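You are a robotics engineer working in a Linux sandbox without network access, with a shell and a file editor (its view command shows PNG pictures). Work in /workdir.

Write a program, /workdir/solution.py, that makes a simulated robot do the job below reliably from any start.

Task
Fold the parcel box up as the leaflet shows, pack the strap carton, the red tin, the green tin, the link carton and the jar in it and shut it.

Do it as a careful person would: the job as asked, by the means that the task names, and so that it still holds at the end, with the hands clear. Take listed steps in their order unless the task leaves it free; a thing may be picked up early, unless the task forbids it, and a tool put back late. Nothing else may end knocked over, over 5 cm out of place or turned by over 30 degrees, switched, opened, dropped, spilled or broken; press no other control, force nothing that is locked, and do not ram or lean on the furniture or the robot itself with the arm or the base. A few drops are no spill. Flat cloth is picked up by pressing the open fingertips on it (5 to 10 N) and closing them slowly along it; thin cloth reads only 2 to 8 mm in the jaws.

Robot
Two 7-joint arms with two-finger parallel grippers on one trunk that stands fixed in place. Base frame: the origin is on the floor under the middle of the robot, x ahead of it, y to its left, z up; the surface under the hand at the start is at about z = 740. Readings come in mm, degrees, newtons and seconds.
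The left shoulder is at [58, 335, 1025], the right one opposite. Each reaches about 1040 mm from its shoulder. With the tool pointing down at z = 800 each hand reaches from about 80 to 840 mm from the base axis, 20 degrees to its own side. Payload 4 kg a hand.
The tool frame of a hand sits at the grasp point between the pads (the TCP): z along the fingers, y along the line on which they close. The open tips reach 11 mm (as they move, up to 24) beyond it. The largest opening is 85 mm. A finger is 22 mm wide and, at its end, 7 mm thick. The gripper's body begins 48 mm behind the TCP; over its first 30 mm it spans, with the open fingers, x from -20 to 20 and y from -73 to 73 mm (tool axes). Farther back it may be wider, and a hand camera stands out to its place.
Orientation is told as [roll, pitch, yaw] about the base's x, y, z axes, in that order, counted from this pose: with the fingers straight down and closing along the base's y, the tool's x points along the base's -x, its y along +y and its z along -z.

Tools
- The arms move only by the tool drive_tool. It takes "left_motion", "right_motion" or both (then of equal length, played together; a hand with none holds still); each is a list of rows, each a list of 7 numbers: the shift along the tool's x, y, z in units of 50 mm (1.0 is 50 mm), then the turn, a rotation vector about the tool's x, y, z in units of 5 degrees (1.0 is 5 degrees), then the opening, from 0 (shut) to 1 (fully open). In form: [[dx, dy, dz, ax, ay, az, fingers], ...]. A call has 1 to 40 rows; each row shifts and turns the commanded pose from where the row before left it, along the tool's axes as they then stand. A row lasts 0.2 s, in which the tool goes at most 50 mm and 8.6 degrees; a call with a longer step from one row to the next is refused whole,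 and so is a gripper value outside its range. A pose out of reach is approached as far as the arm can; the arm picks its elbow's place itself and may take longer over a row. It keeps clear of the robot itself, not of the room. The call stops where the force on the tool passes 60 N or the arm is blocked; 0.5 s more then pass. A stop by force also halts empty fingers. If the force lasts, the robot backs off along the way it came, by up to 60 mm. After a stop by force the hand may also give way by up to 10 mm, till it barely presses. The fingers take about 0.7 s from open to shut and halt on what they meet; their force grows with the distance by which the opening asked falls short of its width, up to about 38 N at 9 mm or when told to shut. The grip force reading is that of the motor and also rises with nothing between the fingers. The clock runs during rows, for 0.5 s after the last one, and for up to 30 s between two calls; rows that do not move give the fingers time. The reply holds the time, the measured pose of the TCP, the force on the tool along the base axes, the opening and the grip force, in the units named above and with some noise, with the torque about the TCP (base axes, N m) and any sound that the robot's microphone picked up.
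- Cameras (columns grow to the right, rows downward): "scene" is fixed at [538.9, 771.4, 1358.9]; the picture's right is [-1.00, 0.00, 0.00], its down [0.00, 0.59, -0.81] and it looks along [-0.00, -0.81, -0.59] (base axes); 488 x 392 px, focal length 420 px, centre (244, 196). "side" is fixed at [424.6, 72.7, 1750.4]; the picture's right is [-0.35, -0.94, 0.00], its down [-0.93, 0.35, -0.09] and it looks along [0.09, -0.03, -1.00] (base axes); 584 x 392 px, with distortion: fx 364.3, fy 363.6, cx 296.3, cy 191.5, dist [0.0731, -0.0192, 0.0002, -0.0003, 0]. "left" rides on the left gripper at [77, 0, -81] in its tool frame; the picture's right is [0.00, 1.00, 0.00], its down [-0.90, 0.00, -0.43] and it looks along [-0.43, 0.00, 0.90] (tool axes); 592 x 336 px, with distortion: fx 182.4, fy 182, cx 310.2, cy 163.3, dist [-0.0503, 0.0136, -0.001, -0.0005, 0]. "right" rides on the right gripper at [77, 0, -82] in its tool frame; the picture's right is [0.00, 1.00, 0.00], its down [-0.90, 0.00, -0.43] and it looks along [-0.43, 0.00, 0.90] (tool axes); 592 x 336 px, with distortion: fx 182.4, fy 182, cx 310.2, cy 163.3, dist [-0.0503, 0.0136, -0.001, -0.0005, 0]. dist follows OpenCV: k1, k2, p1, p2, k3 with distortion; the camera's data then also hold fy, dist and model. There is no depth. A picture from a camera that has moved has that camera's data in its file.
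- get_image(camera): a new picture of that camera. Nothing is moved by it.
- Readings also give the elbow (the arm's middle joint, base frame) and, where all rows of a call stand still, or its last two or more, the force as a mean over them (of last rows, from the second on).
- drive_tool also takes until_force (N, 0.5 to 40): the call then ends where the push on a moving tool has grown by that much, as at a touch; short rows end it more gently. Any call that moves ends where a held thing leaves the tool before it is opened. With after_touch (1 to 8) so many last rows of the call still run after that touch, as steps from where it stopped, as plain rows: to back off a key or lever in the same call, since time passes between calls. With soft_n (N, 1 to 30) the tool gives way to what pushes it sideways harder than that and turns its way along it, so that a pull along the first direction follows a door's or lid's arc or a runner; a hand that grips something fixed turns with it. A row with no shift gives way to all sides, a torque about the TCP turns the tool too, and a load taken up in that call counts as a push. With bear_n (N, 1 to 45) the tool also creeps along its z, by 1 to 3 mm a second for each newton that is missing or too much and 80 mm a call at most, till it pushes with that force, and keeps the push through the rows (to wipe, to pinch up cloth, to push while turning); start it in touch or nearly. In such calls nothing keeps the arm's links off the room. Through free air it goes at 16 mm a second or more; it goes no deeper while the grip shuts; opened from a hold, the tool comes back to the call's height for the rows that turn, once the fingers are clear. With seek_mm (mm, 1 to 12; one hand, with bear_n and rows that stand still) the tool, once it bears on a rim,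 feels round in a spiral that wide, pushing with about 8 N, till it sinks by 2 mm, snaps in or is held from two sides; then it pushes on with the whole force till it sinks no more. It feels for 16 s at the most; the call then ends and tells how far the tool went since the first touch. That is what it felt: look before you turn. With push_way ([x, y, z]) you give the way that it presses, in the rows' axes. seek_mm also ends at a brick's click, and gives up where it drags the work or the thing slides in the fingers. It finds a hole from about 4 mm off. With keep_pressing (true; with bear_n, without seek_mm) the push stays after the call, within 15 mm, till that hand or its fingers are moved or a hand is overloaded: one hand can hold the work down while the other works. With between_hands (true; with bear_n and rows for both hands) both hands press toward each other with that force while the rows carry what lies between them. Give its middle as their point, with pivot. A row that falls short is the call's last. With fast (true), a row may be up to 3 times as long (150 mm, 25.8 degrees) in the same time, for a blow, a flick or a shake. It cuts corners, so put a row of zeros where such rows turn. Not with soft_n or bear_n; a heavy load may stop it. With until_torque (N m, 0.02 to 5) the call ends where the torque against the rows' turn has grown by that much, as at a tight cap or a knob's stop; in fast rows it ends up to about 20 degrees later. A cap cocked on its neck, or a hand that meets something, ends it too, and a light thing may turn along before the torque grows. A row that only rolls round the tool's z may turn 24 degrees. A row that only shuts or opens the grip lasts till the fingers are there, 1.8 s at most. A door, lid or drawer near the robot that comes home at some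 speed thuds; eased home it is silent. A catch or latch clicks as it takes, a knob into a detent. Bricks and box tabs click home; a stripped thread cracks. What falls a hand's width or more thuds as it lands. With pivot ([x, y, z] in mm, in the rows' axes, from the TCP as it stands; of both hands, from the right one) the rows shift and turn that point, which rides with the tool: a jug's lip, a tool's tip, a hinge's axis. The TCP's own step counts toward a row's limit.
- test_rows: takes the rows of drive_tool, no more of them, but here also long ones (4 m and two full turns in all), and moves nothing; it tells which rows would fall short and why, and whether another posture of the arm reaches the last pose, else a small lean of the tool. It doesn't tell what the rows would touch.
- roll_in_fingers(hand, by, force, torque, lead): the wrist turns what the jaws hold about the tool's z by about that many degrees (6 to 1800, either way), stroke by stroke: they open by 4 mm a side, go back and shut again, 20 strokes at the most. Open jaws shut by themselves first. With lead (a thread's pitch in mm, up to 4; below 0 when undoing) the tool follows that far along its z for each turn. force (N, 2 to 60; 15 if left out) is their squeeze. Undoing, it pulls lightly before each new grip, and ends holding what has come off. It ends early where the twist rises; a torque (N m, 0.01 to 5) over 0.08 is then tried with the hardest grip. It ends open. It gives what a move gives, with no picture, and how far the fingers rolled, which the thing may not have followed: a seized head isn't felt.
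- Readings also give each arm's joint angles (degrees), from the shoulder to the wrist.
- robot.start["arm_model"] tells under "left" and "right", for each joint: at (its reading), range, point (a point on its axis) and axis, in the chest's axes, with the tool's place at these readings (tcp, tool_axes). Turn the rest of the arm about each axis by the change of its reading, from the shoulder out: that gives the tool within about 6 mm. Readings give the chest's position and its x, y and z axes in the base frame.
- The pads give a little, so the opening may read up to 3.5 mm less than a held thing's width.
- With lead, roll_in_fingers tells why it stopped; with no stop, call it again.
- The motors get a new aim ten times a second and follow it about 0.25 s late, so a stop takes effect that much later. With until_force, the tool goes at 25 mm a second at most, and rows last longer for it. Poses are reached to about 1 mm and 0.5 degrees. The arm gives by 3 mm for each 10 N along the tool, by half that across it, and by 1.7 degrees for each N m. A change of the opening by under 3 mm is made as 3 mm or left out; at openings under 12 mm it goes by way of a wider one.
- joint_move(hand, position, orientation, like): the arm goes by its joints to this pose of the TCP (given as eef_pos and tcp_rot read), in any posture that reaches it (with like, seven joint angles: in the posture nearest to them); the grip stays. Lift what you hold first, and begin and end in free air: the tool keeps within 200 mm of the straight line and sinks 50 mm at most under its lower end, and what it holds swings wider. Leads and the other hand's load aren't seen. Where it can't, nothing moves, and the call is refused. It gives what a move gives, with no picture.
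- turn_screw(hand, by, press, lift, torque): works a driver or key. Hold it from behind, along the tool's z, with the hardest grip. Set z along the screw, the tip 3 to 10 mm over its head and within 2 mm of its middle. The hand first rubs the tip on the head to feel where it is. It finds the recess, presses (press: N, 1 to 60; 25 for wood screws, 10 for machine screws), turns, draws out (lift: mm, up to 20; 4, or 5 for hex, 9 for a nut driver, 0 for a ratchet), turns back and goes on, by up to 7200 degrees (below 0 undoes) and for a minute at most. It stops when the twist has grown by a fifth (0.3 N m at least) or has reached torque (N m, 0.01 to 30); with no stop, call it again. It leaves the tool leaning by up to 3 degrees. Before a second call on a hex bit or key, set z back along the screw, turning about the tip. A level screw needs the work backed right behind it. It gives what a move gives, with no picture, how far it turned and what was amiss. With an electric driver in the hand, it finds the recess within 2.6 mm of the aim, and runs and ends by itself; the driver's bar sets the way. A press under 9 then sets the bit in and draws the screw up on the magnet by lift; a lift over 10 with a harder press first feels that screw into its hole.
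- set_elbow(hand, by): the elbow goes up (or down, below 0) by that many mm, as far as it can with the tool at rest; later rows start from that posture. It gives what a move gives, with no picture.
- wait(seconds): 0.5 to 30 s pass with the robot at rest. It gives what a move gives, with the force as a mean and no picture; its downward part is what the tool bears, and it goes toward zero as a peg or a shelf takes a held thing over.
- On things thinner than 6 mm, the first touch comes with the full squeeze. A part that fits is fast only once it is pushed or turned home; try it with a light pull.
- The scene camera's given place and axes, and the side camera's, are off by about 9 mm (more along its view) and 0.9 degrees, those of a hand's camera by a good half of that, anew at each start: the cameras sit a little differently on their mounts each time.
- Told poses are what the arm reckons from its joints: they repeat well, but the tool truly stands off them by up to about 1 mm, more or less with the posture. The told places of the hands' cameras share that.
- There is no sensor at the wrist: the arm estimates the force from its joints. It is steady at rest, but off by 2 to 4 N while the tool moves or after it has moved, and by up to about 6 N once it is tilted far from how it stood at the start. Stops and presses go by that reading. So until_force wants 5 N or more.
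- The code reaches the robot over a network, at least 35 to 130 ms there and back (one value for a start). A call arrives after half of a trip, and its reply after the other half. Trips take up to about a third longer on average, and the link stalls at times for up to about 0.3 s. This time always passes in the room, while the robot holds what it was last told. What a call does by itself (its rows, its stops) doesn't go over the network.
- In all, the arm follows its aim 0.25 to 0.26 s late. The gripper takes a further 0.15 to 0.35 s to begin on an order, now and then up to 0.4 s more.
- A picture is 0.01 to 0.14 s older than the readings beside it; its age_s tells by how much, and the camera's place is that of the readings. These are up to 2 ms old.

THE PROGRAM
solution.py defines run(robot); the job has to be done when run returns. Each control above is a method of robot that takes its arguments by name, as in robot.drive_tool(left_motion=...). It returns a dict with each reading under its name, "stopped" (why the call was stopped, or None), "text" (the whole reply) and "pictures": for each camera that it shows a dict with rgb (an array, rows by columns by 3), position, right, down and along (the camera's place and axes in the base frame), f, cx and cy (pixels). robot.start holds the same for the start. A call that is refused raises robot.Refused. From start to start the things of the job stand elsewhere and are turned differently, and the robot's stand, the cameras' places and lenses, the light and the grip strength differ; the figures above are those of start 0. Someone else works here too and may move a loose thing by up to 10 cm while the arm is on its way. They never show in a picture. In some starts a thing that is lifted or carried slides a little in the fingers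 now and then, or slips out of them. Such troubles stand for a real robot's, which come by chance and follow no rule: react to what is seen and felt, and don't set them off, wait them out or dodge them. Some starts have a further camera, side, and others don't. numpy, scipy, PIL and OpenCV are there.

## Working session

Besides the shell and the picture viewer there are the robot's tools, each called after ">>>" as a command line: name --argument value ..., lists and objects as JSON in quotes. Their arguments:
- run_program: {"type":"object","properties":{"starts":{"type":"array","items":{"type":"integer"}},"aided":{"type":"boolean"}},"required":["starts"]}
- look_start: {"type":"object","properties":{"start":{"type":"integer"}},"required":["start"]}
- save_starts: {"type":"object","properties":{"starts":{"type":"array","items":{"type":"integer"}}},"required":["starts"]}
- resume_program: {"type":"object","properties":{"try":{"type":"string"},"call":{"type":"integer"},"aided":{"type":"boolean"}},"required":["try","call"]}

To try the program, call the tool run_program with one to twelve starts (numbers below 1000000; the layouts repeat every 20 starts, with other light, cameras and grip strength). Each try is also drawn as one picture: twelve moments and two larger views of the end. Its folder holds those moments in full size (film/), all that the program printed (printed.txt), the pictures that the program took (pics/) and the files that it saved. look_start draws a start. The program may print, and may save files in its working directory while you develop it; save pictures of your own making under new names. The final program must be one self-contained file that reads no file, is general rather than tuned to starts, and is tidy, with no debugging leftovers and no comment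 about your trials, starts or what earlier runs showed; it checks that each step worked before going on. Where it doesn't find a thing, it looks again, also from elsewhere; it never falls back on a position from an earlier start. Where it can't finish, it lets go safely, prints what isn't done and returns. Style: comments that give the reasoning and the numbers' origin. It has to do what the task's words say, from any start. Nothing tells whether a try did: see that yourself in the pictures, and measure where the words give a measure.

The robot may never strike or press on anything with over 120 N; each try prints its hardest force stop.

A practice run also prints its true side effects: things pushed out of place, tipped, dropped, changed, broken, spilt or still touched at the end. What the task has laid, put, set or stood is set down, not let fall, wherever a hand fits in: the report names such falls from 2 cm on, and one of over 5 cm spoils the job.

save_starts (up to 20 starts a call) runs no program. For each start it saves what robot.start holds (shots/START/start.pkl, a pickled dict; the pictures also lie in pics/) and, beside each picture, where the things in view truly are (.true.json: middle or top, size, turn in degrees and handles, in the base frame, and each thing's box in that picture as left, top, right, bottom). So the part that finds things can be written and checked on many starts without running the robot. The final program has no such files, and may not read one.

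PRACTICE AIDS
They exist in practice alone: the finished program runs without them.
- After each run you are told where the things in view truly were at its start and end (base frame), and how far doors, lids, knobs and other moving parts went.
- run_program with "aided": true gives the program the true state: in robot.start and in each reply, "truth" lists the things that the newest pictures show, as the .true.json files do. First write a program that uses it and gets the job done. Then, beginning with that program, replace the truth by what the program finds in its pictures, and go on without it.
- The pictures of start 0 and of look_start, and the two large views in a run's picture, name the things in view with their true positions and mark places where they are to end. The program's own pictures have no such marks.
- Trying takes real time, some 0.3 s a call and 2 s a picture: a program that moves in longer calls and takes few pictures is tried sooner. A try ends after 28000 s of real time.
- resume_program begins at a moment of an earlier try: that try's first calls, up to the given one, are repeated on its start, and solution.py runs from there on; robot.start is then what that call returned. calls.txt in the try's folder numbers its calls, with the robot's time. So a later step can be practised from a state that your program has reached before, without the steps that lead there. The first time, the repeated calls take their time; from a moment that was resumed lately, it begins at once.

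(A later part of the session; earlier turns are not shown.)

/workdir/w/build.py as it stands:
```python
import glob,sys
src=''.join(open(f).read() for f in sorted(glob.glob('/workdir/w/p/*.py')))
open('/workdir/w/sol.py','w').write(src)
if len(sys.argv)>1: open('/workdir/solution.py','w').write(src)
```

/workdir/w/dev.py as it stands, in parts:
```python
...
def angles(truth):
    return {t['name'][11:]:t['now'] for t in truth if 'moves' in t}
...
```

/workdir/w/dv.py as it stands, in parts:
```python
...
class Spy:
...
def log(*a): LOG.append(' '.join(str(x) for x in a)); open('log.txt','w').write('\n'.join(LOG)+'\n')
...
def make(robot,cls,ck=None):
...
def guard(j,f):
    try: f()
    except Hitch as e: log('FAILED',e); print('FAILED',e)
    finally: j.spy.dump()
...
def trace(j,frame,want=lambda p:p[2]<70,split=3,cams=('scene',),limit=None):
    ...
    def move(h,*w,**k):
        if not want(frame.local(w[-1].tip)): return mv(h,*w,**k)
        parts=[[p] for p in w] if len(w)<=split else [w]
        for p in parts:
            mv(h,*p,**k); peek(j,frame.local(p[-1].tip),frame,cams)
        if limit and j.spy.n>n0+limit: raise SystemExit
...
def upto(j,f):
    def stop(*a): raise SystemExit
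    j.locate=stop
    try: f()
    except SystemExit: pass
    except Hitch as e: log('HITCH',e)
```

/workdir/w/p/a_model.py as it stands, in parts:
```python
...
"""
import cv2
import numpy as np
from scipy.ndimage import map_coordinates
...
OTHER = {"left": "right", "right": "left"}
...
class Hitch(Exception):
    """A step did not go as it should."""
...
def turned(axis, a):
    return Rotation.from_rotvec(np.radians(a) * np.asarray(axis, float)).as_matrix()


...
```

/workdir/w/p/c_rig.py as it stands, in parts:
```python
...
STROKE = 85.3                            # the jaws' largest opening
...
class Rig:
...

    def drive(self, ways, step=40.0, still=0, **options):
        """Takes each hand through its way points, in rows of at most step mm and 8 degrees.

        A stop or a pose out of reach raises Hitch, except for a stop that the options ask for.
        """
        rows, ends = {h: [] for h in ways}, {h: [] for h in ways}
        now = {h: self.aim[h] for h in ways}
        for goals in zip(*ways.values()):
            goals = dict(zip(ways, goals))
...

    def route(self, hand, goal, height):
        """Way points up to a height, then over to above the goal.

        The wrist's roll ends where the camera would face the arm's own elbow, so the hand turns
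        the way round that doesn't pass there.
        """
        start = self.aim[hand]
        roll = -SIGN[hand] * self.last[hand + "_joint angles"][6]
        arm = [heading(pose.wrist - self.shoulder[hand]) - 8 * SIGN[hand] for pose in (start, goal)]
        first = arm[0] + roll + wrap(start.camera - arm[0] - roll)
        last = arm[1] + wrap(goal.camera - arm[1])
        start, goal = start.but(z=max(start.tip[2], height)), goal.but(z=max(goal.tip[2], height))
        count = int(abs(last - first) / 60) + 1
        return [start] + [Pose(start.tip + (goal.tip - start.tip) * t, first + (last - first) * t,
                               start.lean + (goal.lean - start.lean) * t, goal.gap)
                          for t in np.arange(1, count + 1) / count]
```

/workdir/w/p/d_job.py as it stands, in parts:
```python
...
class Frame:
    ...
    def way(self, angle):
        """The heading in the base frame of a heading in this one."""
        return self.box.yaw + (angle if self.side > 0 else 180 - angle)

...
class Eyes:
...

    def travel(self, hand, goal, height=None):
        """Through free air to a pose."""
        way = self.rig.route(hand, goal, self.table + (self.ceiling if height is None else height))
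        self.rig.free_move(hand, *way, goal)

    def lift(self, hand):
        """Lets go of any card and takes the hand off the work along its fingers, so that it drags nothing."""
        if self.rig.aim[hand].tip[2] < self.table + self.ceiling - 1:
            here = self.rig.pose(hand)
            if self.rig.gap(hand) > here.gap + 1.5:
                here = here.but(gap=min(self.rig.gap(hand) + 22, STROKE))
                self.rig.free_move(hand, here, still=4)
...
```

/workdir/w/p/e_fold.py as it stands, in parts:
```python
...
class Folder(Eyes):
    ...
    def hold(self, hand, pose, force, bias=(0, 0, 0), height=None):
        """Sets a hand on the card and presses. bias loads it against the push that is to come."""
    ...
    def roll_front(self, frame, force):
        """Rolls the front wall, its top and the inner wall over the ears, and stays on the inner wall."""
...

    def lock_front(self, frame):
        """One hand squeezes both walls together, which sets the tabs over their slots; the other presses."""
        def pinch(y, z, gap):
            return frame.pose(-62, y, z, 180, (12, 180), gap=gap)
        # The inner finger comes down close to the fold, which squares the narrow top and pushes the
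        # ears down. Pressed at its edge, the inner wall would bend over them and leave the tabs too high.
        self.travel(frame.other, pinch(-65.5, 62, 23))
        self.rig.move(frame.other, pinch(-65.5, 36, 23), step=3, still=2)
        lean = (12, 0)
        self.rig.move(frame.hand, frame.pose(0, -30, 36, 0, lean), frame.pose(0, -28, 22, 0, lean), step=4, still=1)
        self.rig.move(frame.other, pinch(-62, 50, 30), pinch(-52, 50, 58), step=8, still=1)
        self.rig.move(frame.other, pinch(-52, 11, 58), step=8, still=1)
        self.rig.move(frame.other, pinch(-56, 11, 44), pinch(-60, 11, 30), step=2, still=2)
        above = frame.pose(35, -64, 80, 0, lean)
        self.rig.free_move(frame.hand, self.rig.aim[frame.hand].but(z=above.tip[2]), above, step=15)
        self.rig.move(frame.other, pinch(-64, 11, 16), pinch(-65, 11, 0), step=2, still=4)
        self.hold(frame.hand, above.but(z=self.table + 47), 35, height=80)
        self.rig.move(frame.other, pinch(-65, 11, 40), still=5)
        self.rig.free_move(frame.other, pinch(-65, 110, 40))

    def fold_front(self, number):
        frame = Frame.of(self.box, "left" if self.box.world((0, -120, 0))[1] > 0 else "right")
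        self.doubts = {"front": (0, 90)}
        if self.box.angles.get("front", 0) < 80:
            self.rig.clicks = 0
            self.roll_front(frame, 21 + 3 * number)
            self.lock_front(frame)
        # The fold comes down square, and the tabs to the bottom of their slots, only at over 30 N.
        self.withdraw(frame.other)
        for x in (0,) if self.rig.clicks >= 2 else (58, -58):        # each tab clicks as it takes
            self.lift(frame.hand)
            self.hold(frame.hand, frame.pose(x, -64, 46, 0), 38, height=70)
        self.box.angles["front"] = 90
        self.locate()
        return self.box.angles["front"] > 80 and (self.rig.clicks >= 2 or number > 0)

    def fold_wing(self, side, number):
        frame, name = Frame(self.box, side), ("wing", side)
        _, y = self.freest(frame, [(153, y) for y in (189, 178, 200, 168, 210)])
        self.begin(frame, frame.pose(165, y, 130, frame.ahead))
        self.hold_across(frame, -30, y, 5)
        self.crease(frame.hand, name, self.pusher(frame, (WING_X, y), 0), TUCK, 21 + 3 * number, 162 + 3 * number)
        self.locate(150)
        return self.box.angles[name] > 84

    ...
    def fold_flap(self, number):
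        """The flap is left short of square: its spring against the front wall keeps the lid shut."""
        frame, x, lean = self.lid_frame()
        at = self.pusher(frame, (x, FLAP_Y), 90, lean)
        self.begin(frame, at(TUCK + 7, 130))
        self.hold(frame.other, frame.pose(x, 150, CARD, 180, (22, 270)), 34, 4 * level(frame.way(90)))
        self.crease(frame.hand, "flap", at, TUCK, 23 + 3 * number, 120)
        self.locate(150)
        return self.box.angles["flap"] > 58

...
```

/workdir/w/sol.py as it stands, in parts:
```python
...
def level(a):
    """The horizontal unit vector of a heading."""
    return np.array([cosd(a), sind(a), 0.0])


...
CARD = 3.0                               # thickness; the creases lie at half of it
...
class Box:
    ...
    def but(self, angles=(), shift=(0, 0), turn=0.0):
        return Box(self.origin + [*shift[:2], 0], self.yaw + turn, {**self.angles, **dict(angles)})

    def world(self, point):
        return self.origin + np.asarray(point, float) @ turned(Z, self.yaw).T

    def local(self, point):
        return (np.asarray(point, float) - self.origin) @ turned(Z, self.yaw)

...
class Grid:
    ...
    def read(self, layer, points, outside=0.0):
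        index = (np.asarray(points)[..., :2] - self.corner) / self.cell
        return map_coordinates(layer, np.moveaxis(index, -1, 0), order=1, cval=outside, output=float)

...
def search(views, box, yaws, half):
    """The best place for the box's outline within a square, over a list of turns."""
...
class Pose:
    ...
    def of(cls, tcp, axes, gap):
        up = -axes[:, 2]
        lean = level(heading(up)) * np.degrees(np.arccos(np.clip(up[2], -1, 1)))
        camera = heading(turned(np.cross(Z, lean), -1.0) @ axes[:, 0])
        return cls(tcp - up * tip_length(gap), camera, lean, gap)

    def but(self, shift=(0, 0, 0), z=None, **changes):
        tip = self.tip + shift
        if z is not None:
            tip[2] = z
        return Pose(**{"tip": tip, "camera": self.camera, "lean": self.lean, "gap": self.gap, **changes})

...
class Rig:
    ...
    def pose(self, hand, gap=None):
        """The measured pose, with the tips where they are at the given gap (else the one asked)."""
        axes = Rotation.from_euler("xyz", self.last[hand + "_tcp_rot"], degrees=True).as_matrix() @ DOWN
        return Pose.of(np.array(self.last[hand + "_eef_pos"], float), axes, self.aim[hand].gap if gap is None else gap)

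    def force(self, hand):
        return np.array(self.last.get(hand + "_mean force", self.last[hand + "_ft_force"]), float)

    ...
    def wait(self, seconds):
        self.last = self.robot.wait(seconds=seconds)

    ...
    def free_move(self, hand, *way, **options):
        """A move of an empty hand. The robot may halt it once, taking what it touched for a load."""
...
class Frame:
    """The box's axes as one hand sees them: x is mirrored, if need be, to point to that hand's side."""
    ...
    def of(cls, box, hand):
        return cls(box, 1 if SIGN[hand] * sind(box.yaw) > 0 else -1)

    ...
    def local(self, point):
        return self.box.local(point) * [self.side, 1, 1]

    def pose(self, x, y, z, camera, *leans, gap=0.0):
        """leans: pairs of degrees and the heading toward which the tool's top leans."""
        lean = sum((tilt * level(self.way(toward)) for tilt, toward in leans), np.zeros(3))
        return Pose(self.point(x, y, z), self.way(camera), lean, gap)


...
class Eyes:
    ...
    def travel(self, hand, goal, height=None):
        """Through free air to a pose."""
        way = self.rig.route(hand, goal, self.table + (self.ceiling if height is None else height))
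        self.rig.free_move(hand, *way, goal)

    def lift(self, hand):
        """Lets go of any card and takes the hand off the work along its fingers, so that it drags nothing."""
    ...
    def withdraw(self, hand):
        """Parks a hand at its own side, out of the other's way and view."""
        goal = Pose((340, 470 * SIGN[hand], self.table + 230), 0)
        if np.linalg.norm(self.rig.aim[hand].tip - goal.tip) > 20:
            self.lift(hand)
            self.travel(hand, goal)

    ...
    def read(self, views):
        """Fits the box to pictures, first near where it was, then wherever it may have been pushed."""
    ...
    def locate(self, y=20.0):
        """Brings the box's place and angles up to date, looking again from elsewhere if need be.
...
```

```bash
cd /workdir/w; python3 - <<'E'
s=open('p/e_fold.py').read()
a=s.index("    def lock_front"); b=s.index("    def fold_wing")
s=s[:a]+'''    def lock_front(self, frame):
        """One hand squeezes both walls together, which sets the tabs over their slots; the other presses."""
        def pinch(y, z, gap):
            return frame.pose(-62, y, z, 180, (12, 180), gap=gap)

        def finger(x, y, z):
            return frame.pose(x, y, z, 0, (12, 0))
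        # The inner finger first comes down close to the fold, which squares the narrow top and pushes
        # the ears down. Else the inner wall would bend over them and leave the tabs too high.
        self.travel(frame.other, pinch(-65.5, 62, 23))
        self.rig.move(frame.other, pinch(-65.5, 36, 23), step=3, still=2)
        self.rig.move(frame.hand, finger(0, -30, 36), finger(0, -29, 20), step=4)
        # The squeeze needs the lever of the wall's edge, and follows that edge down its arc.
        self.rig.move(frame.other, pinch(-62, 50, 30), pinch(-53, 50, 54), pinch(-53, 20, 54), step=8)
        self.rig.move(frame.other, pinch(-56, 14, 43), pinch(-59, 9, 32), pinch(-61, 8, 25), step=2, still=1)
        self.rig.free_move(frame.hand, finger(0, -27, 80), finger(35, -64, 80), step=15)
        self.rig.move(frame.other, pinch(-64, 9, 14), pinch(-65, 9, 0), step=2, still=4)
        self.hold(frame.hand, finger(35, -64, 47), 35, height=80)
        self.rig.move(frame.other, pinch(-65, 9, 40), still=5)
        self.rig.free_move(frame.other, pinch(-65, 110, 40))

    def fold_front(self, number):
        frame = Frame.of(self.box, "left" if self.box.world((0, -120, 0))[1] > 0 else "right")
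        self.doubts = {"front": (0, 90)}
        pressed = self.box.angles.get("front", 0) > 80
        if pressed:                                  # it stands, but a tab has not been heard to take
            self.withdraw(frame.other)
            for x in (58, -58):
                self.hold(frame.hand, frame.pose(x, -64, 46, 0), 38, height=70)
                self.lift(frame.hand)
        else:
            self.rig.clicks = 0
            self.roll_front(frame, 21 + 3 * number)
            self.lock_front(frame)
            self.box.angles["front"] = 90 if self.rig.clicks else 50
        self.locate()
        return self.box.angles["front"] > 80 and (self.rig.clicks >= 2 or pressed)

'''+s[b:]
open('p/e_fold.py','w').write(s)
E
python3 build.py
cat > ../solution.py <<'E'
import sys; sys.path.insert(0,'/workdir/w')
from dv import *
def run(robot):
    j=make(robot,Folder,'/workdir/runs/050_start0/ck6.pkl')
    lf=j.lock_front
    def lock(frame):
        mv=j.rig.move
        trace(j,frame,split=0,want=lambda p:5<p[2]<40 and p[1]>-100,cams=('scene','side'))
        lf(frame); j.rig.move=mv
    j.lock_front=lock
    guard(j,j.fold)
E
```

```text
(no output)
```

>>> resume_program --try "runs/050_start0" --call 154 --aided true

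```text
start 0: the program crashed; ended at 381 s after 0 calls; force stops 0; side effects: none; picture: runs/057_start0/film.png
truly, at the start (base frame, mm): parcel box middle [448.0, 89.0, 741.0], turned -124.0 degrees; strap carton middle [559.0, 292.0, 749.0], turned -64.0 degrees; parcel box inside top [449.0, 88.0, 743.0], turned -124.0 degrees; red tin middle [723.0, 312.0, 752.0], turned -42.0 degrees; green tin middle [434.0, -157.0, 752.0], turned 77.0 degrees; link carton middle [637.0, -208.0, 749.0], turned -95.0 degrees; jar middle [735.0, -154.0, 754.0], turned 5.0 degrees; parcel box left side middle [521.0, 194.0, 741.0], turned to 0.0 degrees (shut 90.0, open 0.0); parcel box left front ear middle [444.0, 247.0, 741.0], turned to -0.0 degrees (shut 90.0, open 0.0); parcel box left back ear middle [595.0, 143.0, 741.0], turned to 0.0 degrees (shut 90.0, open 0.0); parcel box right lid wing middle [529.0, -110.0, 741.0], turned to 0.0 degrees (shut 90.0, open 0.0); parcel box front wall middle [373.0, 140.0, 741.0], turned to -0.0 degrees (shut 90.0, open 0.0); parcel box wall top middle [353.0, 154.0, 741.0], turned to -0.0 degrees (shut 90.0, open 0.0); parcel box inner wall middle [333.0, 168.0, 741.0], turned to -0.0 degrees (shut 90.0, open 0.0); parcel box right back ear middle [450.0, -68.0, 741.0], turned to 0.0 degrees (shut 90.0, open 0.0); parcel box back wall middle [523.0, 37.0, 741.0], turned to -0.0 degrees (shut 90.0, open 0.0)
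truly, at the end (base frame, mm): parcel box middle [502.0, 12.0, 742.0], turned -90.0 degrees; strap carton middle [559.0, 292.0, 749.0], turned -64.0 degrees; parcel box inside top [504.0, 12.0, 743.0], turned -90.0 degrees; red tin middle [723.0, 312.0, 752.0], turned -42.0 degrees; green tin middle [434.0, -157.0, 752.0], turned 77.0 degrees; link carton middle [637.0, -208.0, 749.0], turned -95.0 degrees; jar middle [735.0, -154.0, 754.0], turned 5.0 degrees; parcel box left side middle [502.0, 120.0, 763.0], turned to 86.4 degrees (shut 90.0, open 0.0); parcel box left back ear middle [571.0, 95.0, 764.0], turned to 82.7 degrees (shut 90.0, open 0.0); parcel box left front ear middle [433.0, 93.0, 765.0], turned to 83.1 degrees (shut 90.0, open 0.0); parcel box back wall middle [593.0, 11.0, 742.0], turned to -0.1 degrees (shut 90.0, open 0.0); parcel box front wall middle [411.0, 12.0, 742.0], turned to 0.1 degrees (shut 90.0, open 0.0); parcel box right back ear middle [571.0, -72.0, 764.0], turned to 82.7 degrees (shut 90.0, open 0.0); parcel box right front ear middle [430.0, -69.0, 765.0], turned to 77.3 degrees (shut 90.0, open 0.0); parcel box wall top middle [387.0, 12.0, 742.0], turned to 0.0 degrees (shut 90.0, open 0.0); parcel box right side middle [502.0, -96.0, 763.0], turned to 86.6 degrees (shut 90.0, open 0.0)
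truly, parts that move: parcel box left side turns from 90 (shut) to 0 (open) degrees: 0 at the start, 0 to 86.4 on the way, 86.4 at the end; parcel box left front ear turns from 90 (shut) to 0 (open) degrees: -0 at the start, -0 to 83.1 on the way, 83.1 at the end; parcel box left back ear turns from 90 (shut) to 0 (open) degrees: 0 at the start, 0 to 82.7 on the way, 82.7 at the end; parcel box right lid wing turns from 90 (shut) to 0 (open) degrees: 0 at the start, 0 to 0 on the way, 0 at the end; parcel box front wall turns from 90 (shut) to 0 (open) degrees: -0 at the start, -0 to 0.1 on the way, 0.1 at the end; parcel box wall top turns from 90 (shut) to 0 (open) degrees: -0 at the start, -0 to -0 on the way, 0 at the end; parcel box inner wall turns from 90 (shut) to 0 (open) degrees: -0 at the start, -0 to -0 on the way, -0 at the end; parcel box right back ear turns from 90 (shut) to 0 (open) degrees: 0 at the start, 0 to 82.7 on the way, 82.7 at the end
Traceback (most recent call last):
  File "solution.py", line 11, in run
    guard(j,j.fold)
    ~~~~~^^^^^^^^^^
  File "/workdir/w/dv.py", line 58, in guard
    try: f()
         ~^^
  File "/workdir/w/sol.py", line 1067, in fold
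    self.attempt("folding the front", self.fold_front)
    ~~~~~~~~~~~~^^^^^^^^^^^^^^^^^^^^^^^^^^^^^^^^^^^^^^
  File "/workdir/w/dv.py", line 48, in attempt2
    pickle.dump(dict(job={k:v for k,v in j.__dict__.items() if k not in('rig','spy','read','attempt','skip','k')},aim=j.rig.aim,n=spy.n,k=j.k-1),open(f'ck{j.k}.pkl','wb'))
    ~~~~~~~~~~~^^^^^^^^^^^^^^^^^^^^^^^^^^^^^^^^^^^^^^^^^^^^^^^^^^^^^^^^^^^^^^^^^^^^^^^^^^^^^^^^^^^^^^^^^^^^^^^^^^^^^^^^^^^^^^^^^^^^^^^^^^^^^^^^^^^^^^^^^^^^^^^^^^^^^^^^^^^^
AttributeError: Can't get local object 'run.<locals>.lock'
```

```bash
cd /workdir; cat $(ls -d runs/*|tail -1)/log.txt
```

```text
cat: runs/057_start0/log.txt: No such file or directory
```

```bash
cd /workdir/w; sed -i "s/if k not in('rig','spy','read','attempt','skip','k')/if k not in('rig','spy','skip','k') and not callable(v)/" dv.py; cat > /usr/local/bin/lg 2>/dev/null <<'E' || true
E
cat > /workdir/w/lg <<'E'
#!/bin/bash
# last n logs
for d in $(ls -d /workdir/runs/* | tail -${1:-1}); do echo "== $d"; grep -v "held thing left the tool\|changed by as much as was asked" $d/log.txt; done
E
chmod +x /workdir/w/lg; rm -f /usr/local/bin/lg
```

```text
bash: /usr/local/bin/lg: No such file or directory
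```

>>> resume_program --try "runs/050_start0" --call 154 --aided true

```text
start 0: the program ran to its end; ended at 491 s after 58 calls; force stops 0; side effects: none; picture: runs/058_start0/film.png
truly, at the start (base frame, mm): parcel box middle [448.0, 89.0, 741.0], turned -124.0 degrees; strap carton middle [559.0, 292.0, 749.0], turned -64.0 degrees; parcel box inside top [449.0, 88.0, 743.0], turned -124.0 degrees; red tin middle [723.0, 312.0, 752.0], turned -42.0 degrees; green tin middle [434.0, -157.0, 752.0], turned 77.0 degrees; link carton middle [637.0, -208.0, 749.0], turned -95.0 degrees; jar middle [735.0, -154.0, 754.0], turned 5.0 degrees; parcel box left side middle [521.0, 194.0, 741.0], turned to 0.0 degrees (shut 90.0, open 0.0); parcel box left front ear middle [444.0, 247.0, 741.0], turned to -0.0 degrees (shut 90.0, open 0.0); parcel box left back ear middle [595.0, 143.0, 741.0], turned to 0.0 degrees (shut 90.0, open 0.0); parcel box right lid wing middle [529.0, -110.0, 741.0], turned to 0.0 degrees (shut 90.0, open 0.0); parcel box front wall middle [373.0, 140.0, 741.0], turned to -0.0 degrees (shut 90.0, open 0.0); parcel box wall top middle [353.0, 154.0, 741.0], turned to -0.0 degrees (shut 90.0, open 0.0); parcel box inner wall middle [333.0, 168.0, 741.0], turned to -0.0 degrees (shut 90.0, open 0.0); parcel box right back ear middle [450.0, -68.0, 741.0], turned to 0.0 degrees (shut 90.0, open 0.0); parcel box back wall middle [523.0, 37.0, 741.0], turned to -0.0 degrees (shut 90.0, open 0.0)
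truly, at the end (base frame, mm): parcel box middle [506.0, 13.0, 741.0], turned -91.0 degrees; strap carton middle [559.0, 292.0, 749.0], turned -64.0 degrees; parcel box inside top [508.0, 13.0, 743.0], turned -91.0 degrees; red tin middle [723.0, 312.0, 752.0], turned -42.0 degrees; green tin middle [434.0, -157.0, 752.0], turned 77.0 degrees; link carton middle [637.0, -208.0, 749.0], turned -95.0 degrees; jar middle [735.0, -154.0, 754.0], turned 5.0 degrees; parcel box inner wall middle [421.0, 14.0, 801.0], turned to 13.2 degrees (shut 90.0, open 0.0); parcel box left side middle [507.0, 121.0, 763.0], turned to 86.2 degrees (shut 90.0, open 0.0); parcel box left back ear middle [576.0, 96.0, 764.0], turned to 82.6 degrees (shut 90.0, open 0.0); parcel box left front ear middle [439.0, 95.0, 765.0], turned to 84.3 degrees (shut 90.0, open 0.0); parcel box wall top middle [411.0, 15.0, 779.0], turned to 48.8 degrees (shut 90.0, open 0.0); parcel box front wall middle [424.0, 14.0, 759.0], turned to 52.3 degrees (shut 90.0, open 0.0); parcel box back wall middle [597.0, 12.0, 742.0], turned to 0.0 degrees (shut 90.0, open 0.0); parcel box right back ear middle [574.0, -71.0, 764.0], turned to 82.6 degrees (shut 90.0, open 0.0); parcel box right front ear middle [437.0, -67.0, 765.0], turned to 84.6 degrees (shut 90.0, open 0.0)
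truly, parts that move: parcel box left side turns from 90 (shut) to 0 (open) degrees: 0 at the start, 0 to 89.2 on the way, 86.2 at the end; parcel box left front ear turns from 90 (shut) to 0 (open) degrees: -0 at the start, -0 to 103.3 on the way, 84.3 at the end; parcel box left back ear turns from 90 (shut) to 0 (open) degrees: 0 at the start, 0 to 82.7 on the way, 82.6 at the end; parcel box right lid wing turns from 90 (shut) to 0 (open) degrees: 0 at the start, 0 to 0.1 on the way, 0.1 at the end; parcel box front wall turns from 90 (shut) to 0 (open) degrees: -0 at the start, -0.1 to 91.5 on the way, 52.3 at the end; parcel box wall top turns from 90 (shut) to 0 (open) degrees: -0 at the start, -0 to 93.2 on the way, 48.8 at the end; parcel box inner wall turns from 90 (shut) to 0 (open) degrees: -0 at the start, -0 to 30.2 on the way, 13.2 at the end; parcel box right back ear turns from 90 (shut) to 0 (open) degrees: 0 at the start, 0 to 82.7 on the way, 82.6 at the end
folding the front: stopped in row 6 (right hand): the held thing left the tool; the commanded pose is now the measured one
folding the front: the holding hand found nothing to press on
folding the front: the holding hand found nothing to press on
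FAILED folding the front did not work
```

```bash
/workdir/w/lg
```

```text
== /workdir/runs/058_start0
STEP 6 call 154 t=381 folding the front []
  [-62.  -65.5  36. ] n172 l[  0.7 -32.7  48.4] F[ 0.4 -1.1  1.4] r[-61.4 -60.3  44.5] F[-0.8  2.4 14.7] g25.2 | [-1.3  3.3  1. ] -0.9 t0 front=85 top=84 inner=26 S-=88 FE-=89 S+=88 FE+=89
  pic3 n182 share 1.00 box [505.4  13.3] 269.4 err [0.3 0.6] -0.4 front=40(52)
 RETRY 1
  [-13.8  55.6  13.5] n186 l[   2.9 -178.   128.9] F[ 0.7 -1.1 -1. ] r[-13.2  60.9  21. ] F[-1.2  0.4  1.8] | [-1.3  4.3  2. ] -0.9 t0 top=49 inner=13 S-=86 S+=87 FE+=85
 HITCH the holding hand found nothing to press on ['File "/workdir/w/sol.py", line 975, in fold_front', 'File "/workdir/w/sol.py", line 923, in roll_front']
  [-20.   64.7  20.8] n190 l[   3. -178.  129.] F[ 0.6 -1.1 -1.1] r[-19.2  70.5  28.5] F[-2.2  0.2  1.6] | [-2.3  4.3  1. ] -0.9 t0 top=49 inner=13 S+=87 FE+=85
  pic9 n197 share 0.99 box [505.5  13.4] 269.4 err [-0.6  0.5] -0.4 front=40(52)
 RETRY 2
  [-13.8  55.6  13.5] n201 l[   3.1 -177.5  128.8] F[ 1.3  0.2 -0.7] r[-13.3  61.   21.6] F[-2.5  2.6  0.7] | [-2.3  4.3  1. ] -0.9 t0 top=49 inner=13 S-=86 S+=87 FE+=85
 HITCH the holding hand found nothing to press on ['File "/workdir/w/sol.py", line 975, in fold_front', 'File "/workdir/w/sol.py", line 923, in roll_front']
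  [-19.2  64.4  20.8] n205 l[   3.1 -177.5  128.8] F[ 1.1  0.2 -0.8] r[-18.4  69.6  28.5] F[-3.6  0.   0.8] | [-1.3  4.3  1. ] -0.9 t0 top=49 inner=13 S+=87 FE+=85
  pic15 n212 share 0.99 box [505.6  13.5] 269.3 err [0.4 0.4] -0.3 front=40(52)
FAILED folding the front did not work
```

```bash
cd /workdir; ls runs/058_start0; sed -n 170,182p runs/058_start0/calls.txt | cut -c1-400; grep TXT runs/058_start0/log.txt
```

```text
calls.txt
ck6.pkl
film
film.png
log.txt
pics
pics.pkl
printed.txt
solution.py
170 426.6 s drive_tool
171 426.6 s get_image
172 426.7 s get_image
173 428.8 s drive_tool
174 429.7 s drive_tool
175 430.9 s drive_tool
176 434.5 s drive_tool
177 438.1 s drive_tool
178 439.1 s drive_tool
179 439.1 s get_image
180 440.9 s drive_tool
181 441.9 s drive_tool
182 442.0 s get_image
   TXT 173 stopped in row 6 (right hand): the held thing left the tool; the commanded pose is now the measured one
```

```bash
cd /workdir/w; cat > ../solution.py <<'E'
import sys; sys.path.insert(0,'/workdir/w')
from dv import *
def run(robot):
    j=make(robot,Folder,'/workdir/runs/050_start0/ck6.pkl')
    frame=Frame.of(j.box,'left')
    dr=j.rig.drive
    def drive(ways,**k):
        try: dr(ways,**k)
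        except Hitch as e:
            h=list(ways)[0]
            log([frame.local(p.tcp) for p in ways[h]],k)
            log(j.rig.last['text'][:900])
            log('stop',frame.local(j.rig.pose(h).tcp),j.rig.force(h))
            j.rig.wait(1); log('wait',frame.local(j.rig.pose(h).tcp),j.rig.force(h))
            j.rig.move(h,j.rig.aim[h],still=3); log('still',frame.local(j.rig.pose(h).tcp),j.rig.force(h))
            j.rig.move(h,j.rig.aim[h].but(Z*30),still=3); log('up30',frame.local(j.rig.pose(h).tcp),j.rig.force(h))
            raise SystemExit
    j.rig.drive=drive
    upto(j,lambda:j.fold_front(0))
E
```

```text
(no output)
```

>>> resume_program --try "runs/050_start0" --call 154 --aided true

```text
start 0: the program ran to its end; ended at 433 s after 20 calls; force stops 0; side effects: post inner is still touched; picture: runs/059_start0/film.png
truly, at the start (base frame, mm): parcel box middle [448.0, 89.0, 741.0], turned -124.0 degrees; strap carton middle [559.0, 292.0, 749.0], turned -64.0 degrees; parcel box inside top [449.0, 88.0, 743.0], turned -124.0 degrees; red tin middle [723.0, 312.0, 752.0], turned -42.0 degrees; green tin middle [434.0, -157.0, 752.0], turned 77.0 degrees; link carton middle [637.0, -208.0, 749.0], turned -95.0 degrees; jar middle [735.0, -154.0, 754.0], turned 5.0 degrees; parcel box left side middle [521.0, 194.0, 741.0], turned to 0.0 degrees (shut 90.0, open 0.0); parcel box left front ear middle [444.0, 247.0, 741.0], turned to -0.0 degrees (shut 90.0, open 0.0); parcel box left back ear middle [595.0, 143.0, 741.0], turned to 0.0 degrees (shut 90.0, open 0.0); parcel box right lid wing middle [529.0, -110.0, 741.0], turned to 0.0 degrees (shut 90.0, open 0.0); parcel box front wall middle [373.0, 140.0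, 741.0], turned to -0.0 degrees (shut 90.0, open 0.0); parcel box wall top middle [353.0, 154.0, 741.0], turned to -0.0 degrees (shut 90.0, open 0.0); parcel box inner wall middle [333.0, 168.0, 741.0], turned to -0.0 degrees (shut 90.0, open 0.0); parcel box right back ear middle [450.0, -68.0, 741.0], turned to 0.0 degrees (shut 90.0, open 0.0); parcel box back wall middle [523.0, 37.0, 741.0], turned to -0.0 degrees (shut 90.0, open 0.0)
truly, at the end (base frame, mm): parcel box middle [505.0, 13.0, 741.0], turned -90.0 degrees; strap carton middle [559.0, 292.0, 749.0], turned -64.0 degrees; parcel box inside top [507.0, 13.0, 743.0], turned -90.0 degrees; red tin middle [723.0, 312.0, 752.0], turned -42.0 degrees; green tin middle [434.0, -157.0, 752.0], turned 77.0 degrees; link carton middle [637.0, -208.0, 749.0], turned -95.0 degrees; jar middle [735.0, -154.0, 754.0], turned 5.0 degrees; parcel box right front ear middle [438.0, -66.0, 763.0], turned to 89.3 degrees (shut 90.0, open 0.0); parcel box inner wall middle [460.0, 14.0, 779.0], turned to 19.3 degrees (shut 90.0, open 0.0); parcel box wall top middle [437.0, 14.0, 785.0], turned to 90.3 degrees (shut 90.0, open 0.0); parcel box front wall middle [434.0, 14.0, 763.0], turned to 86.7 degrees (shut 90.0, open 0.0); parcel box right side middle [504.0, -93.0, 763.0], turned to 89.0 degrees (shut 90.0, open 0.0); parcel box left front ear middle [439.0, 94.0, 763.0], turned to 89.3 degrees (shut 90.0, open 0.0); parcel box left side middle [506.0, 120.0, 763.0], turned to 88.9 degrees (shut 90.0, open 0.0); parcel box right back ear middle [573.0, -70.0, 763.0], turned to 82.6 degrees (shut 90.0, open 0.0); parcel box left back ear middle [574.0, 96.0, 763.0], turned to 82.7 degrees (shut 90.0, open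 0.0)
truly, parts that move: parcel box left side turns from 90 (shut) to 0 (open) degrees: 0 at the start, 0 to 89.7 on the way, 88.9 at the end; parcel box left front ear turns from 90 (shut) to 0 (open) degrees: -0 at the start, -0 to 103.7 on the way, 89.3 at the end; parcel box left back ear turns from 90 (shut) to 0 (open) degrees: 0 at the start, 0 to 82.7 on the way, 82.7 at the end; parcel box right lid wing turns from 90 (shut) to 0 (open) degrees: 0 at the start, 0 to 0 on the way, 0 at the end; parcel box front wall turns from 90 (shut) to 0 (open) degrees: -0 at the start, -0.1 to 91.6 on the way, 86.7 at the end; parcel box wall top turns from 90 (shut) to 0 (open) degrees: -0 at the start, -0 to 93.2 on the way, 90.3 at the end; parcel box inner wall turns from 90 (shut) to 0 (open) degrees: -0 at the start, -0 to 27.8 on the way, 19.3 at the end; parcel box right back ear turns from 90 (shut) to 0 (open) degrees: 0 at the start, 0 to 82.7 on the way, 82.6 at the end
```

```bash
cd /workdir; cat $(ls -d runs/*|tail -1)/log.txt
```

```text
   TXT 171 stopped in row 6 (right hand): the held thing left the tool; the commanded pose is now the measured one
[array([  5. , -30. ,  59.6]), array([  5. , -29. ,  43.6])] {'step': 4}
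time_s: 428.5
left_eef_pos: [474.4, 17.7, 797.3]
left_tcp_rot: [0.1, -12.1, -90.0]
left_ft_force: [-1.7, -0.5, 4.0]
left_ft_torque: [0.03, -0.33, -0.04]
left_finger_gap: 0.0
left_finger_force: 30.1
left_joint angles: [58.0, 48.1, 44.4, 99.4, -57.6, 52.6, -75.3]
left_elbow: [233.9, 66.0, 1302.1]
right_eef_pos: [440.5, -55.0, 805.5]
right_tcp_rot: [-0.8, -12.2, 90.0]
right_ft_force: [-0.7, 0.1, 3.4]
right_ft_torque: [-0.08, -0.13, -0.16]
right_finger_gap: 23.7
right_finger_force: 0.1
right_joint angles: [44.9, 37.5, 23.1, 109.0, -42.9, 37.2, -81.9]
right_elbow: [247.2, -152.0, 1356.9]
left joints allow a turn about the tool's z of: [350.0, -110.0]
chest position: [-0.1, 0.0, 1024.8]
chest axes: [[1.0, 0.0, 0.0001], [0.0, 1.0, 0.0], [-0.0001, 0.0, 1.0]]
stopped in row 6 (right hand): the held thing left the tool; the commanded pose is now the measured one
stop [  5.9 -27.3  57.3] [-1.7 -0.5  4. ]
wait [  5.9 -27.2  57. ] [-1.5 -0.7  4.2]
still [  5.9 -27.2  57. ] [-1.4 -0.7  4.1]
up30 [  6.2 -28.3  86. ] [-0.7 -0.1 -1. ]
```

```bash
cd /workdir/w; python3 - <<'E'
s=open('p/c_rig.py').read()
a=s.index("    def drive(self"); b=s.index("    def route")
s=s[:a]+'''    def move(self, hand, *way, step=40.0, still=0, laden=False, **options):
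        """Takes a hand through way points, in rows of at most step mm and 8 degrees.

        A stop or a pose out of reach raises Hitch, except for a stop that the options ask for.
        """
        rows, ends, now = [], [], self.aim[hand]
        for goal in way:
            turn = Rotation.from_matrix(now.axes.T @ goal.axes).as_rotvec(degrees=True)
            count = int(max(np.linalg.norm(goal.tcp - now.tcp) / step, np.linalg.norm(turn) / 8)) + 1
            for k in range(count):
                shift = (goal.tcp - now.tcp) @ now.axes @ turned(turn, k / count) / count
                rows.append([*map(float, shift / 50), *map(float, turn / count / 5),
                             float(np.clip(goal.gap / STROKE, 0, 1))])
            ends.append(len(rows))
            now = goal
        rows += [[0.0] * 6 + rows[-1][6:]] * still
        for first in range(0, len(rows), 40):
            part = rows[first:first + 40]
            self.last = self.robot.drive_tool(**{hand + "_motion": part}, **options)
            text = self.last["text"]
            self.clicks += text.count("click")
            stop = self.last["stopped"] or ("out of reach" in text and "a pose is out of reach")
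            if not stop:
                continue
            # The robot then counts on from where the hand is; so it does for the other, if it names it.
            row = min(int(found[1]), len(part)) if (found := re.search(r"stopped in row (\\d+)", text)) else len(part)
            self.aim[hand] = self.pose(hand, part[row - 1][6] * STROKE)
            if OTHER[hand] + " hand" in stop:
                self.aim[OTHER[hand]] = self.pose(OTHER[hand])
            if "until_force" in options and "as much as was asked" in stop:
                return
            if laden or "left the tool" not in stop:
                raise Hitch(stop)
            # Card that had spread the fingers was taken for a load; the move just goes on.
            rest = [goal for goal, end in zip(way, ends) if end >= first + row] or way[-1:]
            return self.move(hand, *rest, step=step, still=still, **options)
        self.aim[hand] = now

'''+s[b:]
open('p/c_rig.py','w').write(s)
s=open('p/a_model.py').read()
s=s.replace("import cv2\n","import re\n\nimport cv2\n",1)
open('p/a_model.py','w').write(s)
s=open('p/d_job.py').read()
s=s.replace('''        way = self.rig.route(hand, goal, self.table + (self.ceiling if height is None else height))
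        self.rig.free_move(hand, *way, goal)
''','''        way = self.rig.route(hand, goal, self.table + (self.ceiling if height is None else height))
        self.rig.move(hand, *way, goal, **options)
        if np.linalg.norm(self.rig.pose(hand).tcp - goal.tcp) > 3.5:
            if np.linalg.norm(self.rig.force(hand)) > 10:
                raise Hitch("something is in the hand's way")
            # With nothing touching the hand, it is the reckoning of its commanded pose that is off.
            self.rig.aim[hand] = self.rig.pose(hand)
            self.rig.move(hand, goal, **options)
''').replace("def travel(self, hand, goal, height=None):","def travel(self, hand, goal, height=None, **options):").replace("free_move","move")
open('p/d_job.py','w').write(s)
s=open('p/e_fold.py').read()
s=s.replace("free_move","move")
open('p/e_fold.py','w').write(s)
E
python3 build.py
cat > ../solution.py <<'E'
import sys; sys.path.insert(0,'/workdir/w')
from dv import *
def run(robot):
    j=make(robot,Folder,'/workdir/runs/050_start0/ck6.pkl')
    lf=j.lock_front
    def lock(frame):
        mv=j.rig.move
        trace(j,frame,split=0,want=lambda p:5<p[2]<40 and p[1]>-100,cams=('scene','side'))
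        lf(frame); j.rig.move=mv
    j.lock_front=lock
    guard(j,j.fold)
E
```

```text
(no output)
```

>>> resume_program --try "runs/050_start0" --call 154 --aided true

```text
start 0: the program ran to its end; ended at 680 s after 160 calls; force stops 0; side effects: none; picture: runs/060_start0/film.png
truly, at the start (base frame, mm): parcel box middle [448.0, 89.0, 741.0], turned -124.0 degrees; strap carton middle [559.0, 292.0, 749.0], turned -64.0 degrees; parcel box inside top [449.0, 88.0, 743.0], turned -124.0 degrees; red tin middle [723.0, 312.0, 752.0], turned -42.0 degrees; green tin middle [434.0, -157.0, 752.0], turned 77.0 degrees; link carton middle [637.0, -208.0, 749.0], turned -95.0 degrees; jar middle [735.0, -154.0, 754.0], turned 5.0 degrees; parcel box left side middle [521.0, 194.0, 741.0], turned to 0.0 degrees (shut 90.0, open 0.0); parcel box left front ear middle [444.0, 247.0, 741.0], turned to -0.0 degrees (shut 90.0, open 0.0); parcel box left back ear middle [595.0, 143.0, 741.0], turned to 0.0 degrees (shut 90.0, open 0.0); parcel box right lid wing middle [529.0, -110.0, 741.0], turned to 0.0 degrees (shut 90.0, open 0.0); parcel box front wall middle [373.0, 140.0, 741.0], turned to -0.0 degrees (shut 90.0, open 0.0); parcel box wall top middle [353.0, 154.0, 741.0], turned to -0.0 degrees (shut 90.0, open 0.0); parcel box inner wall middle [333.0, 168.0, 741.0], turned to -0.0 degrees (shut 90.0, open 0.0); parcel box right back ear middle [450.0, -68.0, 741.0], turned to 0.0 degrees (shut 90.0, open 0.0); parcel box back wall middle [523.0, 37.0, 741.0], turned to -0.0 degrees (shut 90.0, open 0.0)
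truly, at the end (base frame, mm): parcel box middle [421.0, -5.0, 742.0], turned -90.0 degrees; strap carton middle [559.0, 292.0, 749.0], turned -64.0 degrees; parcel box inside top [423.0, -5.0, 743.0], turned -90.0 degrees; red tin middle [723.0, 312.0, 752.0], turned -42.0 degrees; green tin middle [434.0, -157.0, 752.0], turned 77.0 degrees; link carton middle [637.0, -208.0, 749.0], turned -95.0 degrees; jar middle [735.0, -154.0, 754.0], turned 5.0 degrees; parcel box right side middle [420.0, -112.0, 763.0], turned to 89.4 degrees (shut 90.0, open 0.0); parcel box wall top middle [355.0, -5.0, 784.0], turned to 90.7 degrees (shut 90.0, open 0.0); parcel box right back ear middle [489.0, -88.0, 763.0], turned to 82.3 degrees (shut 90.0, open 0.0); parcel box inner wall middle [359.0, -5.0, 763.0], turned to 88.3 degrees (shut 90.0, open 0.0); parcel box front wall middle [352.0, -5.0, 763.0], turned to 89.3 degrees (shut 90.0, open 0.0); parcel box back wall middle [512.0, -6.0, 742.0], turned to -0.0 degrees (shut 90.0, open 0.0); buckle strap middle [383.0, 513.0, 759.0], turned -90.0 degrees; parcel box left back ear middle [491.0, 77.0, 763.0], turned to 82.3 degrees (shut 90.0, open 0.0); tail strap middle [427.0, 511.0, 759.0], turned -90.0 degrees
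truly, parts that move: parcel box left side turns from 90 (shut) to 0 (open) degrees: 0 at the start, 0 to 90.2 on the way, 89.5 at the end; parcel box left front ear turns from 90 (shut) to 0 (open) degrees: -0 at the start, -0 to 103.7 on the way, 89.5 at the end; parcel box left back ear turns from 90 (shut) to 0 (open) degrees: 0 at the start, 0 to 82.7 on the way, 82.3 at the end; parcel box right lid wing turns from 90 (shut) to 0 (open) degrees: 0 at the start, 0 to 160 on the way, 94.4 at the end; parcel box front wall turns from 90 (shut) to 0 (open) degrees: -0 at the start, -0.1 to 91.6 on the way, 89.3 at the end; parcel box wall top turns from 90 (shut) to 0 (open) degrees: -0 at the start, -0 to 97.8 on the way, 90.7 at the end; parcel box inner wall turns from 90 (shut) to 0 (open) degrees: -0 at the start, -0 to 109.5 on the way, 88.3 at the end; parcel box right back ear turns from 90 (shut) to 0 (open) degrees: 0 at the start, 0 to 82.7 on the way, 82.3 at the end
folding the flap: a pose is out of reach
folding the flap: a pose is out of reach
folding the flap: a pose is out of reach
FAILED folding the flap did not work
```

```bash
/workdir/w/lg
```

```text
== /workdir/runs/060_start0
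STEP 6 call 154 t=381 folding the front []
  [-62.  -65.5  36. ] n172 l[  0.8 -32.9  48.5] F[ 0.4 -0.1  0.2] r[-61.6 -60.5  45. ] F[-0.   2.4 15.7] g25.5 | [-1.3  4.3  2. ] -0.9 t0 front=85 top=84 inner=22 S-=88 FE-=89 S+=88 FE+=89
  [ -0. -29.  20.] n176 l[  0.2 -28.   22.3] F[ 0.4 -0.   7.2] r[-61.9 -60.8  42. ] F[-0.2  1.4  1. ] g22.9 | [-1.3  3.3  1. ] -0.9 t0 front=88 top=98 inner=36 S-=90 FE-=90 S+=90 FE+=90
  [ -0. -29.  20.] n178 l[  0.2 -28.   22.3] F[ 0.4 -0.   7.2] r[-61.9 -60.8  42. ] F[-0.2  1.4  1. ] g22.9 | [-1.3  3.3  1. ] -0.9 t0 front=88 top=98 inner=36 S-=90 FE-=90 S+=90 FE+=90
  [-62. -53.  20.] n181 l[  0.1 -27.9  21.4] F[0.2 0.1 6.2] r[-62.  -53.   18.2] F[ 0.5 -0.5  1.8] g54.1 | [-1.3  3.3  1. ] -0.9 t0 front=88 top=98 inner=37 S-=90 FE-=90 S+=90 FE+=90
  [-62. -61.   8.] n185 l[  0.1 -30.   18.6] F[0.4 0.3 2.5] r[-61.9 -60.7   8.4] F[ 0.4 -1.2  4.1] g26.5 | [-2.3 -1.7  1. ] -0.9 t0 front=89 top=98 inner=59 S-=90 FE-=90 S+=90 FE+=90
  [-62. -61.   8.] n187 l[  0.1 -30.   18.6] F[0.4 0.3 2.5] r[-61.9 -60.7   8.4] F[ 0.4 -1.2  4.1] g26.5 | [-2.3 -1.7  1. ] -0.9 t0 front=89 top=98 inner=59 S-=90 FE-=90 S+=90 FE+=90
  [-62. -65.   9.] n191 l[ 35.1 -65.1  78.4] F[-0.4 -1.5  0.2] r[-61.5 -64.4   8.5] F[-0.2 -0.2  3.3] g10.9 | [-2.3  1.3  2. ] 0.1 t0 front=90 top=71 inner=110 S-=90 FE-=90 S+=90 FE+=90
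  [ 35.  -64.   37.6] n195 l[ 34.8 -63.7  48.9] F[ 4.5 -5.8 27.9] r[-61.7 -64.8   7.5] F[-0.6  2.  -1.6] g9.1 | [-2.3  1.3  1. ] 0.1 t0 front=90 top=72 inner=108 S-=90 FE-=90 S+=90 FE+=90
  [ 35.  -64.   34.6] n198 l[ 34.8 -63.5  48.7] F[ 5.4 -7.8 34.1] r[-61.8 -64.8   7.5] F[-0.7  2.6 -2. ] g9.1 | [-2.3  1.3  1. ] 0.1 t0 front=90 top=74 inner=106 S-=90 FE-=90 S+=90 FE+=90
   TXT 199 heard: click, click
  [-62. -65.   9.] n201 l[ 34.5 -62.7  47.4] F[ 4.3 -6.1 30.4] r[-61.3 -65.2   9.1] F[-1.1 -0.6  2.8] g40.0 | [-2.3  1.3  1. ] 0.1 t0 front=91 top=90 inner=89 S-=89 FE-=90 S+=90 FE+=90
  pic21 n210 share 1.00 box [502.   14.5] 269.6 err [-0.5  1. ] 0.4 front=89(89)
STEP 7 call 210 t=462 sliding the box []
  pic25 n223 share 1.00 box [501.8  14.8] 269.6 err [-0.2  1.2] 0.4
  pic27 n237 share 1.00 box [412.7  -4.8] 269.6 err [0.2 1.3] 0.4
STEP 8 call 237 t=510 folding a wing [-1]
  pic29 n263 share 0.99 box [415.7  -3.4] 269.6 err [0.6 0.3] 0.4 W-=99
STEP 9 call 263 t=569 folding a wing [1]
  pic31 n287 share 1.00 box [419.9  -4.8] 269.5 err [0.2 1.1] 0.5 W+=95(94)
STEP 10 call 287 t=622 folding the flap []
   TXT 289 left hand out of reach, approached as far as the arm can: row 16 (row 16: the arm would meet the other arm; short by 24.0 mm and 4.0 degrees)
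 HITCH a pose is out of reach ['File "/workdir/w/sol.py", line 1000, in fold_flap', 'File "/workdir/w/sol.py", line 738, in hold', 'File "/workdir/w/sol.py", line 585, in travel']
  pic33 n296 share 1.00 box [420.4  -5. ] 269.5 err [-0.   0.6] 0.5
 RETRY 1
   TXT 298 left hand out of reach, approached as far as the arm can: row 16 (row 16: the arm would meet the other arm; short by 26.0 mm and 4.0 degrees)
 HITCH a pose is out of reach ['File "/workdir/w/sol.py", line 1000, in fold_flap', 'File "/workdir/w/sol.py", line 738, in hold', 'File "/workdir/w/sol.py", line 585, in travel']
  pic35 n305 share 1.00 box [420.4  -5.1] 269.5 err [-0.1  0.6] 0.5
 RETRY 2
   TXT 307 left hand out of reach, approached as far as the arm can: row 16 (row 16: the arm would meet the other arm; short by 28.0 mm and 4.0 degrees)
 HITCH a pose is out of reach ['File "/workdir/w/sol.py", line 1000, in fold_flap', 'File "/workdir/w/sol.py", line 738, in hold', 'File "/workdir/w/sol.py", line 585, in travel']
  pic37 n314 share 1.00 box [420.6  -4.9] 269.5 err [0.1 0.4] 0.5
FAILED folding the flap did not work
```

```bash
cd /workdir/w; python3 - <<'E'
s=open('p/e_fold.py').read()
s=s.replace("frame.pose(x, 150, CARD, 180, (22, 270)), 34, 4 * level(frame.way(90)))","frame.pose(x - 10, 145, CARD, 20, (30, 200)), 32, 8 * level(frame.way(90)))")
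open('p/e_fold.py','w').write(s)
E
python3 build.py
cat > ../solution.py <<'E'
import sys; sys.path.insert(0,'/workdir/w')
from dv import *
def run(robot):
    j=make(robot,Folder,'/workdir/runs/060_start0/ck10.pkl')
    guard(j,j.fold)
E
```

```text
(no output)
```

>>> resume_program --try "runs/060_start0" --call 287 --aided true

```text
start 0: the program ran to its end; ended at 747 s after 47 calls; force stops 0; side effects: none; picture: runs/061_start0/film.png
truly, at the start (base frame, mm): parcel box middle [448.0, 89.0, 741.0], turned -124.0 degrees; strap carton middle [559.0, 292.0, 749.0], turned -64.0 degrees; parcel box inside top [449.0, 88.0, 743.0], turned -124.0 degrees; red tin middle [723.0, 312.0, 752.0], turned -42.0 degrees; green tin middle [434.0, -157.0, 752.0], turned 77.0 degrees; link carton middle [637.0, -208.0, 749.0], turned -95.0 degrees; jar middle [735.0, -154.0, 754.0], turned 5.0 degrees; parcel box left side middle [521.0, 194.0, 741.0], turned to 0.0 degrees (shut 90.0, open 0.0); parcel box left front ear middle [444.0, 247.0, 741.0], turned to -0.0 degrees (shut 90.0, open 0.0); parcel box left back ear middle [595.0, 143.0, 741.0], turned to 0.0 degrees (shut 90.0, open 0.0); parcel box right lid wing middle [529.0, -110.0, 741.0], turned to 0.0 degrees (shut 90.0, open 0.0); parcel box front wall middle [373.0, 140.0, 741.0], turned to -0.0 degrees (shut 90.0, open 0.0); parcel box wall top middle [353.0, 154.0, 741.0], turned to -0.0 degrees (shut 90.0, open 0.0); parcel box inner wall middle [333.0, 168.0, 741.0], turned to -0.0 degrees (shut 90.0, open 0.0); parcel box right back ear middle [450.0, -68.0, 741.0], turned to 0.0 degrees (shut 90.0, open 0.0); parcel box back wall middle [523.0, 37.0, 741.0], turned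 to -0.0 degrees (shut 90.0, open 0.0)
truly, at the end (base frame, mm): parcel box middle [415.0, -15.0, 741.0], turned -98.0 degrees; strap carton middle [559.0, 292.0, 749.0], turned -64.0 degrees; parcel box inside top [416.0, -16.0, 743.0], turned -98.0 degrees; red tin middle [723.0, 312.0, 752.0], turned -42.0 degrees; green tin middle [434.0, -157.0, 752.0], turned 77.0 degrees; link carton middle [637.0, -208.0, 749.0], turned -95.0 degrees; jar middle [735.0, -154.0, 754.0], turned 5.0 degrees; buckle strap middle [383.0, 513.0, 759.0], turned -90.0 degrees; parcel box lid flap middle [605.0, -42.0, 868.0], turned to 73.9 degrees (shut 90.0, open 0.0); tail strap middle [427.0, 511.0, 759.0], turned -90.0 degrees; parcel box right lid wing middle [542.0, -135.0, 825.0], turned to 94.3 degrees (shut 90.0, open 0.0); strap rest middle [405.0, 510.0, 748.0], turned -90.0 degrees; parcel box lid middle [564.0, -36.0, 811.0], turned to 0.5 degrees (shut 90.0, open 0.0); parcel box left lid wing middle [570.0, 63.0, 825.0], turned to 98.3 degrees (shut 90.0, open 0.0); parcel box right back ear middle [470.0, -107.0, 763.0], turned to 84.7 degrees (shut 90.0, open 0.0); sanding block middle [410.0, 640.0, 751.0], turned -10.0 degrees
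truly, parts that move: parcel box left side turns from 90 (shut) to 0 (open) degrees: 0 at the start, 0 to 90.2 on the way, 89.3 at the end; parcel box left front ear turns from 90 (shut) to 0 (open) degrees: -0 at the start, -0 to 103.7 on the way, 89.5 at the end; parcel box left back ear turns from 90 (shut) to 0 (open) degrees: 0 at the start, 0 to 85 on the way, 84.9 at the end; parcel box right lid wing turns from 90 (shut) to 0 (open) degrees: 0 at the start, 0 to 160 on the way, 94.3 at the end; parcel box front wall turns from 90 (shut) to 0 (open) degrees: -0 at the start, -0.1 to 91.6 on the way, 89.3 at the end; parcel box wall top turns from 90 (shut) to 0 (open) degrees: -0 at the start, -0 to 97.8 on the way, 90.7 at the end; parcel box inner wall turns from 90 (shut) to 0 (open) degrees: -0 at the start, -0 to 109.5 on the way, 88.4 at the end; parcel box right back ear turns from 90 (shut) to 0 (open) degrees: 0 at the start, 0 to 84.7 on the way, 84.7 at the end
```

```bash
/workdir/w/lg
```

```text
== /workdir/runs/061_start0
STEP 10 call 287 t=622 folding the flap []
  pic1 n310 share 1.00 box [425.4  -6. ] 269.0 err [-0.1  1.6] -0.0 flap=73(74)
STEP 11 call 310 t=676 raising the back wall []
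  pic3 n334 share 1.00 box [413.9 -14.7] 261.9 err [0.1 1.1] 0.1 back=40 lid=0(0)
```

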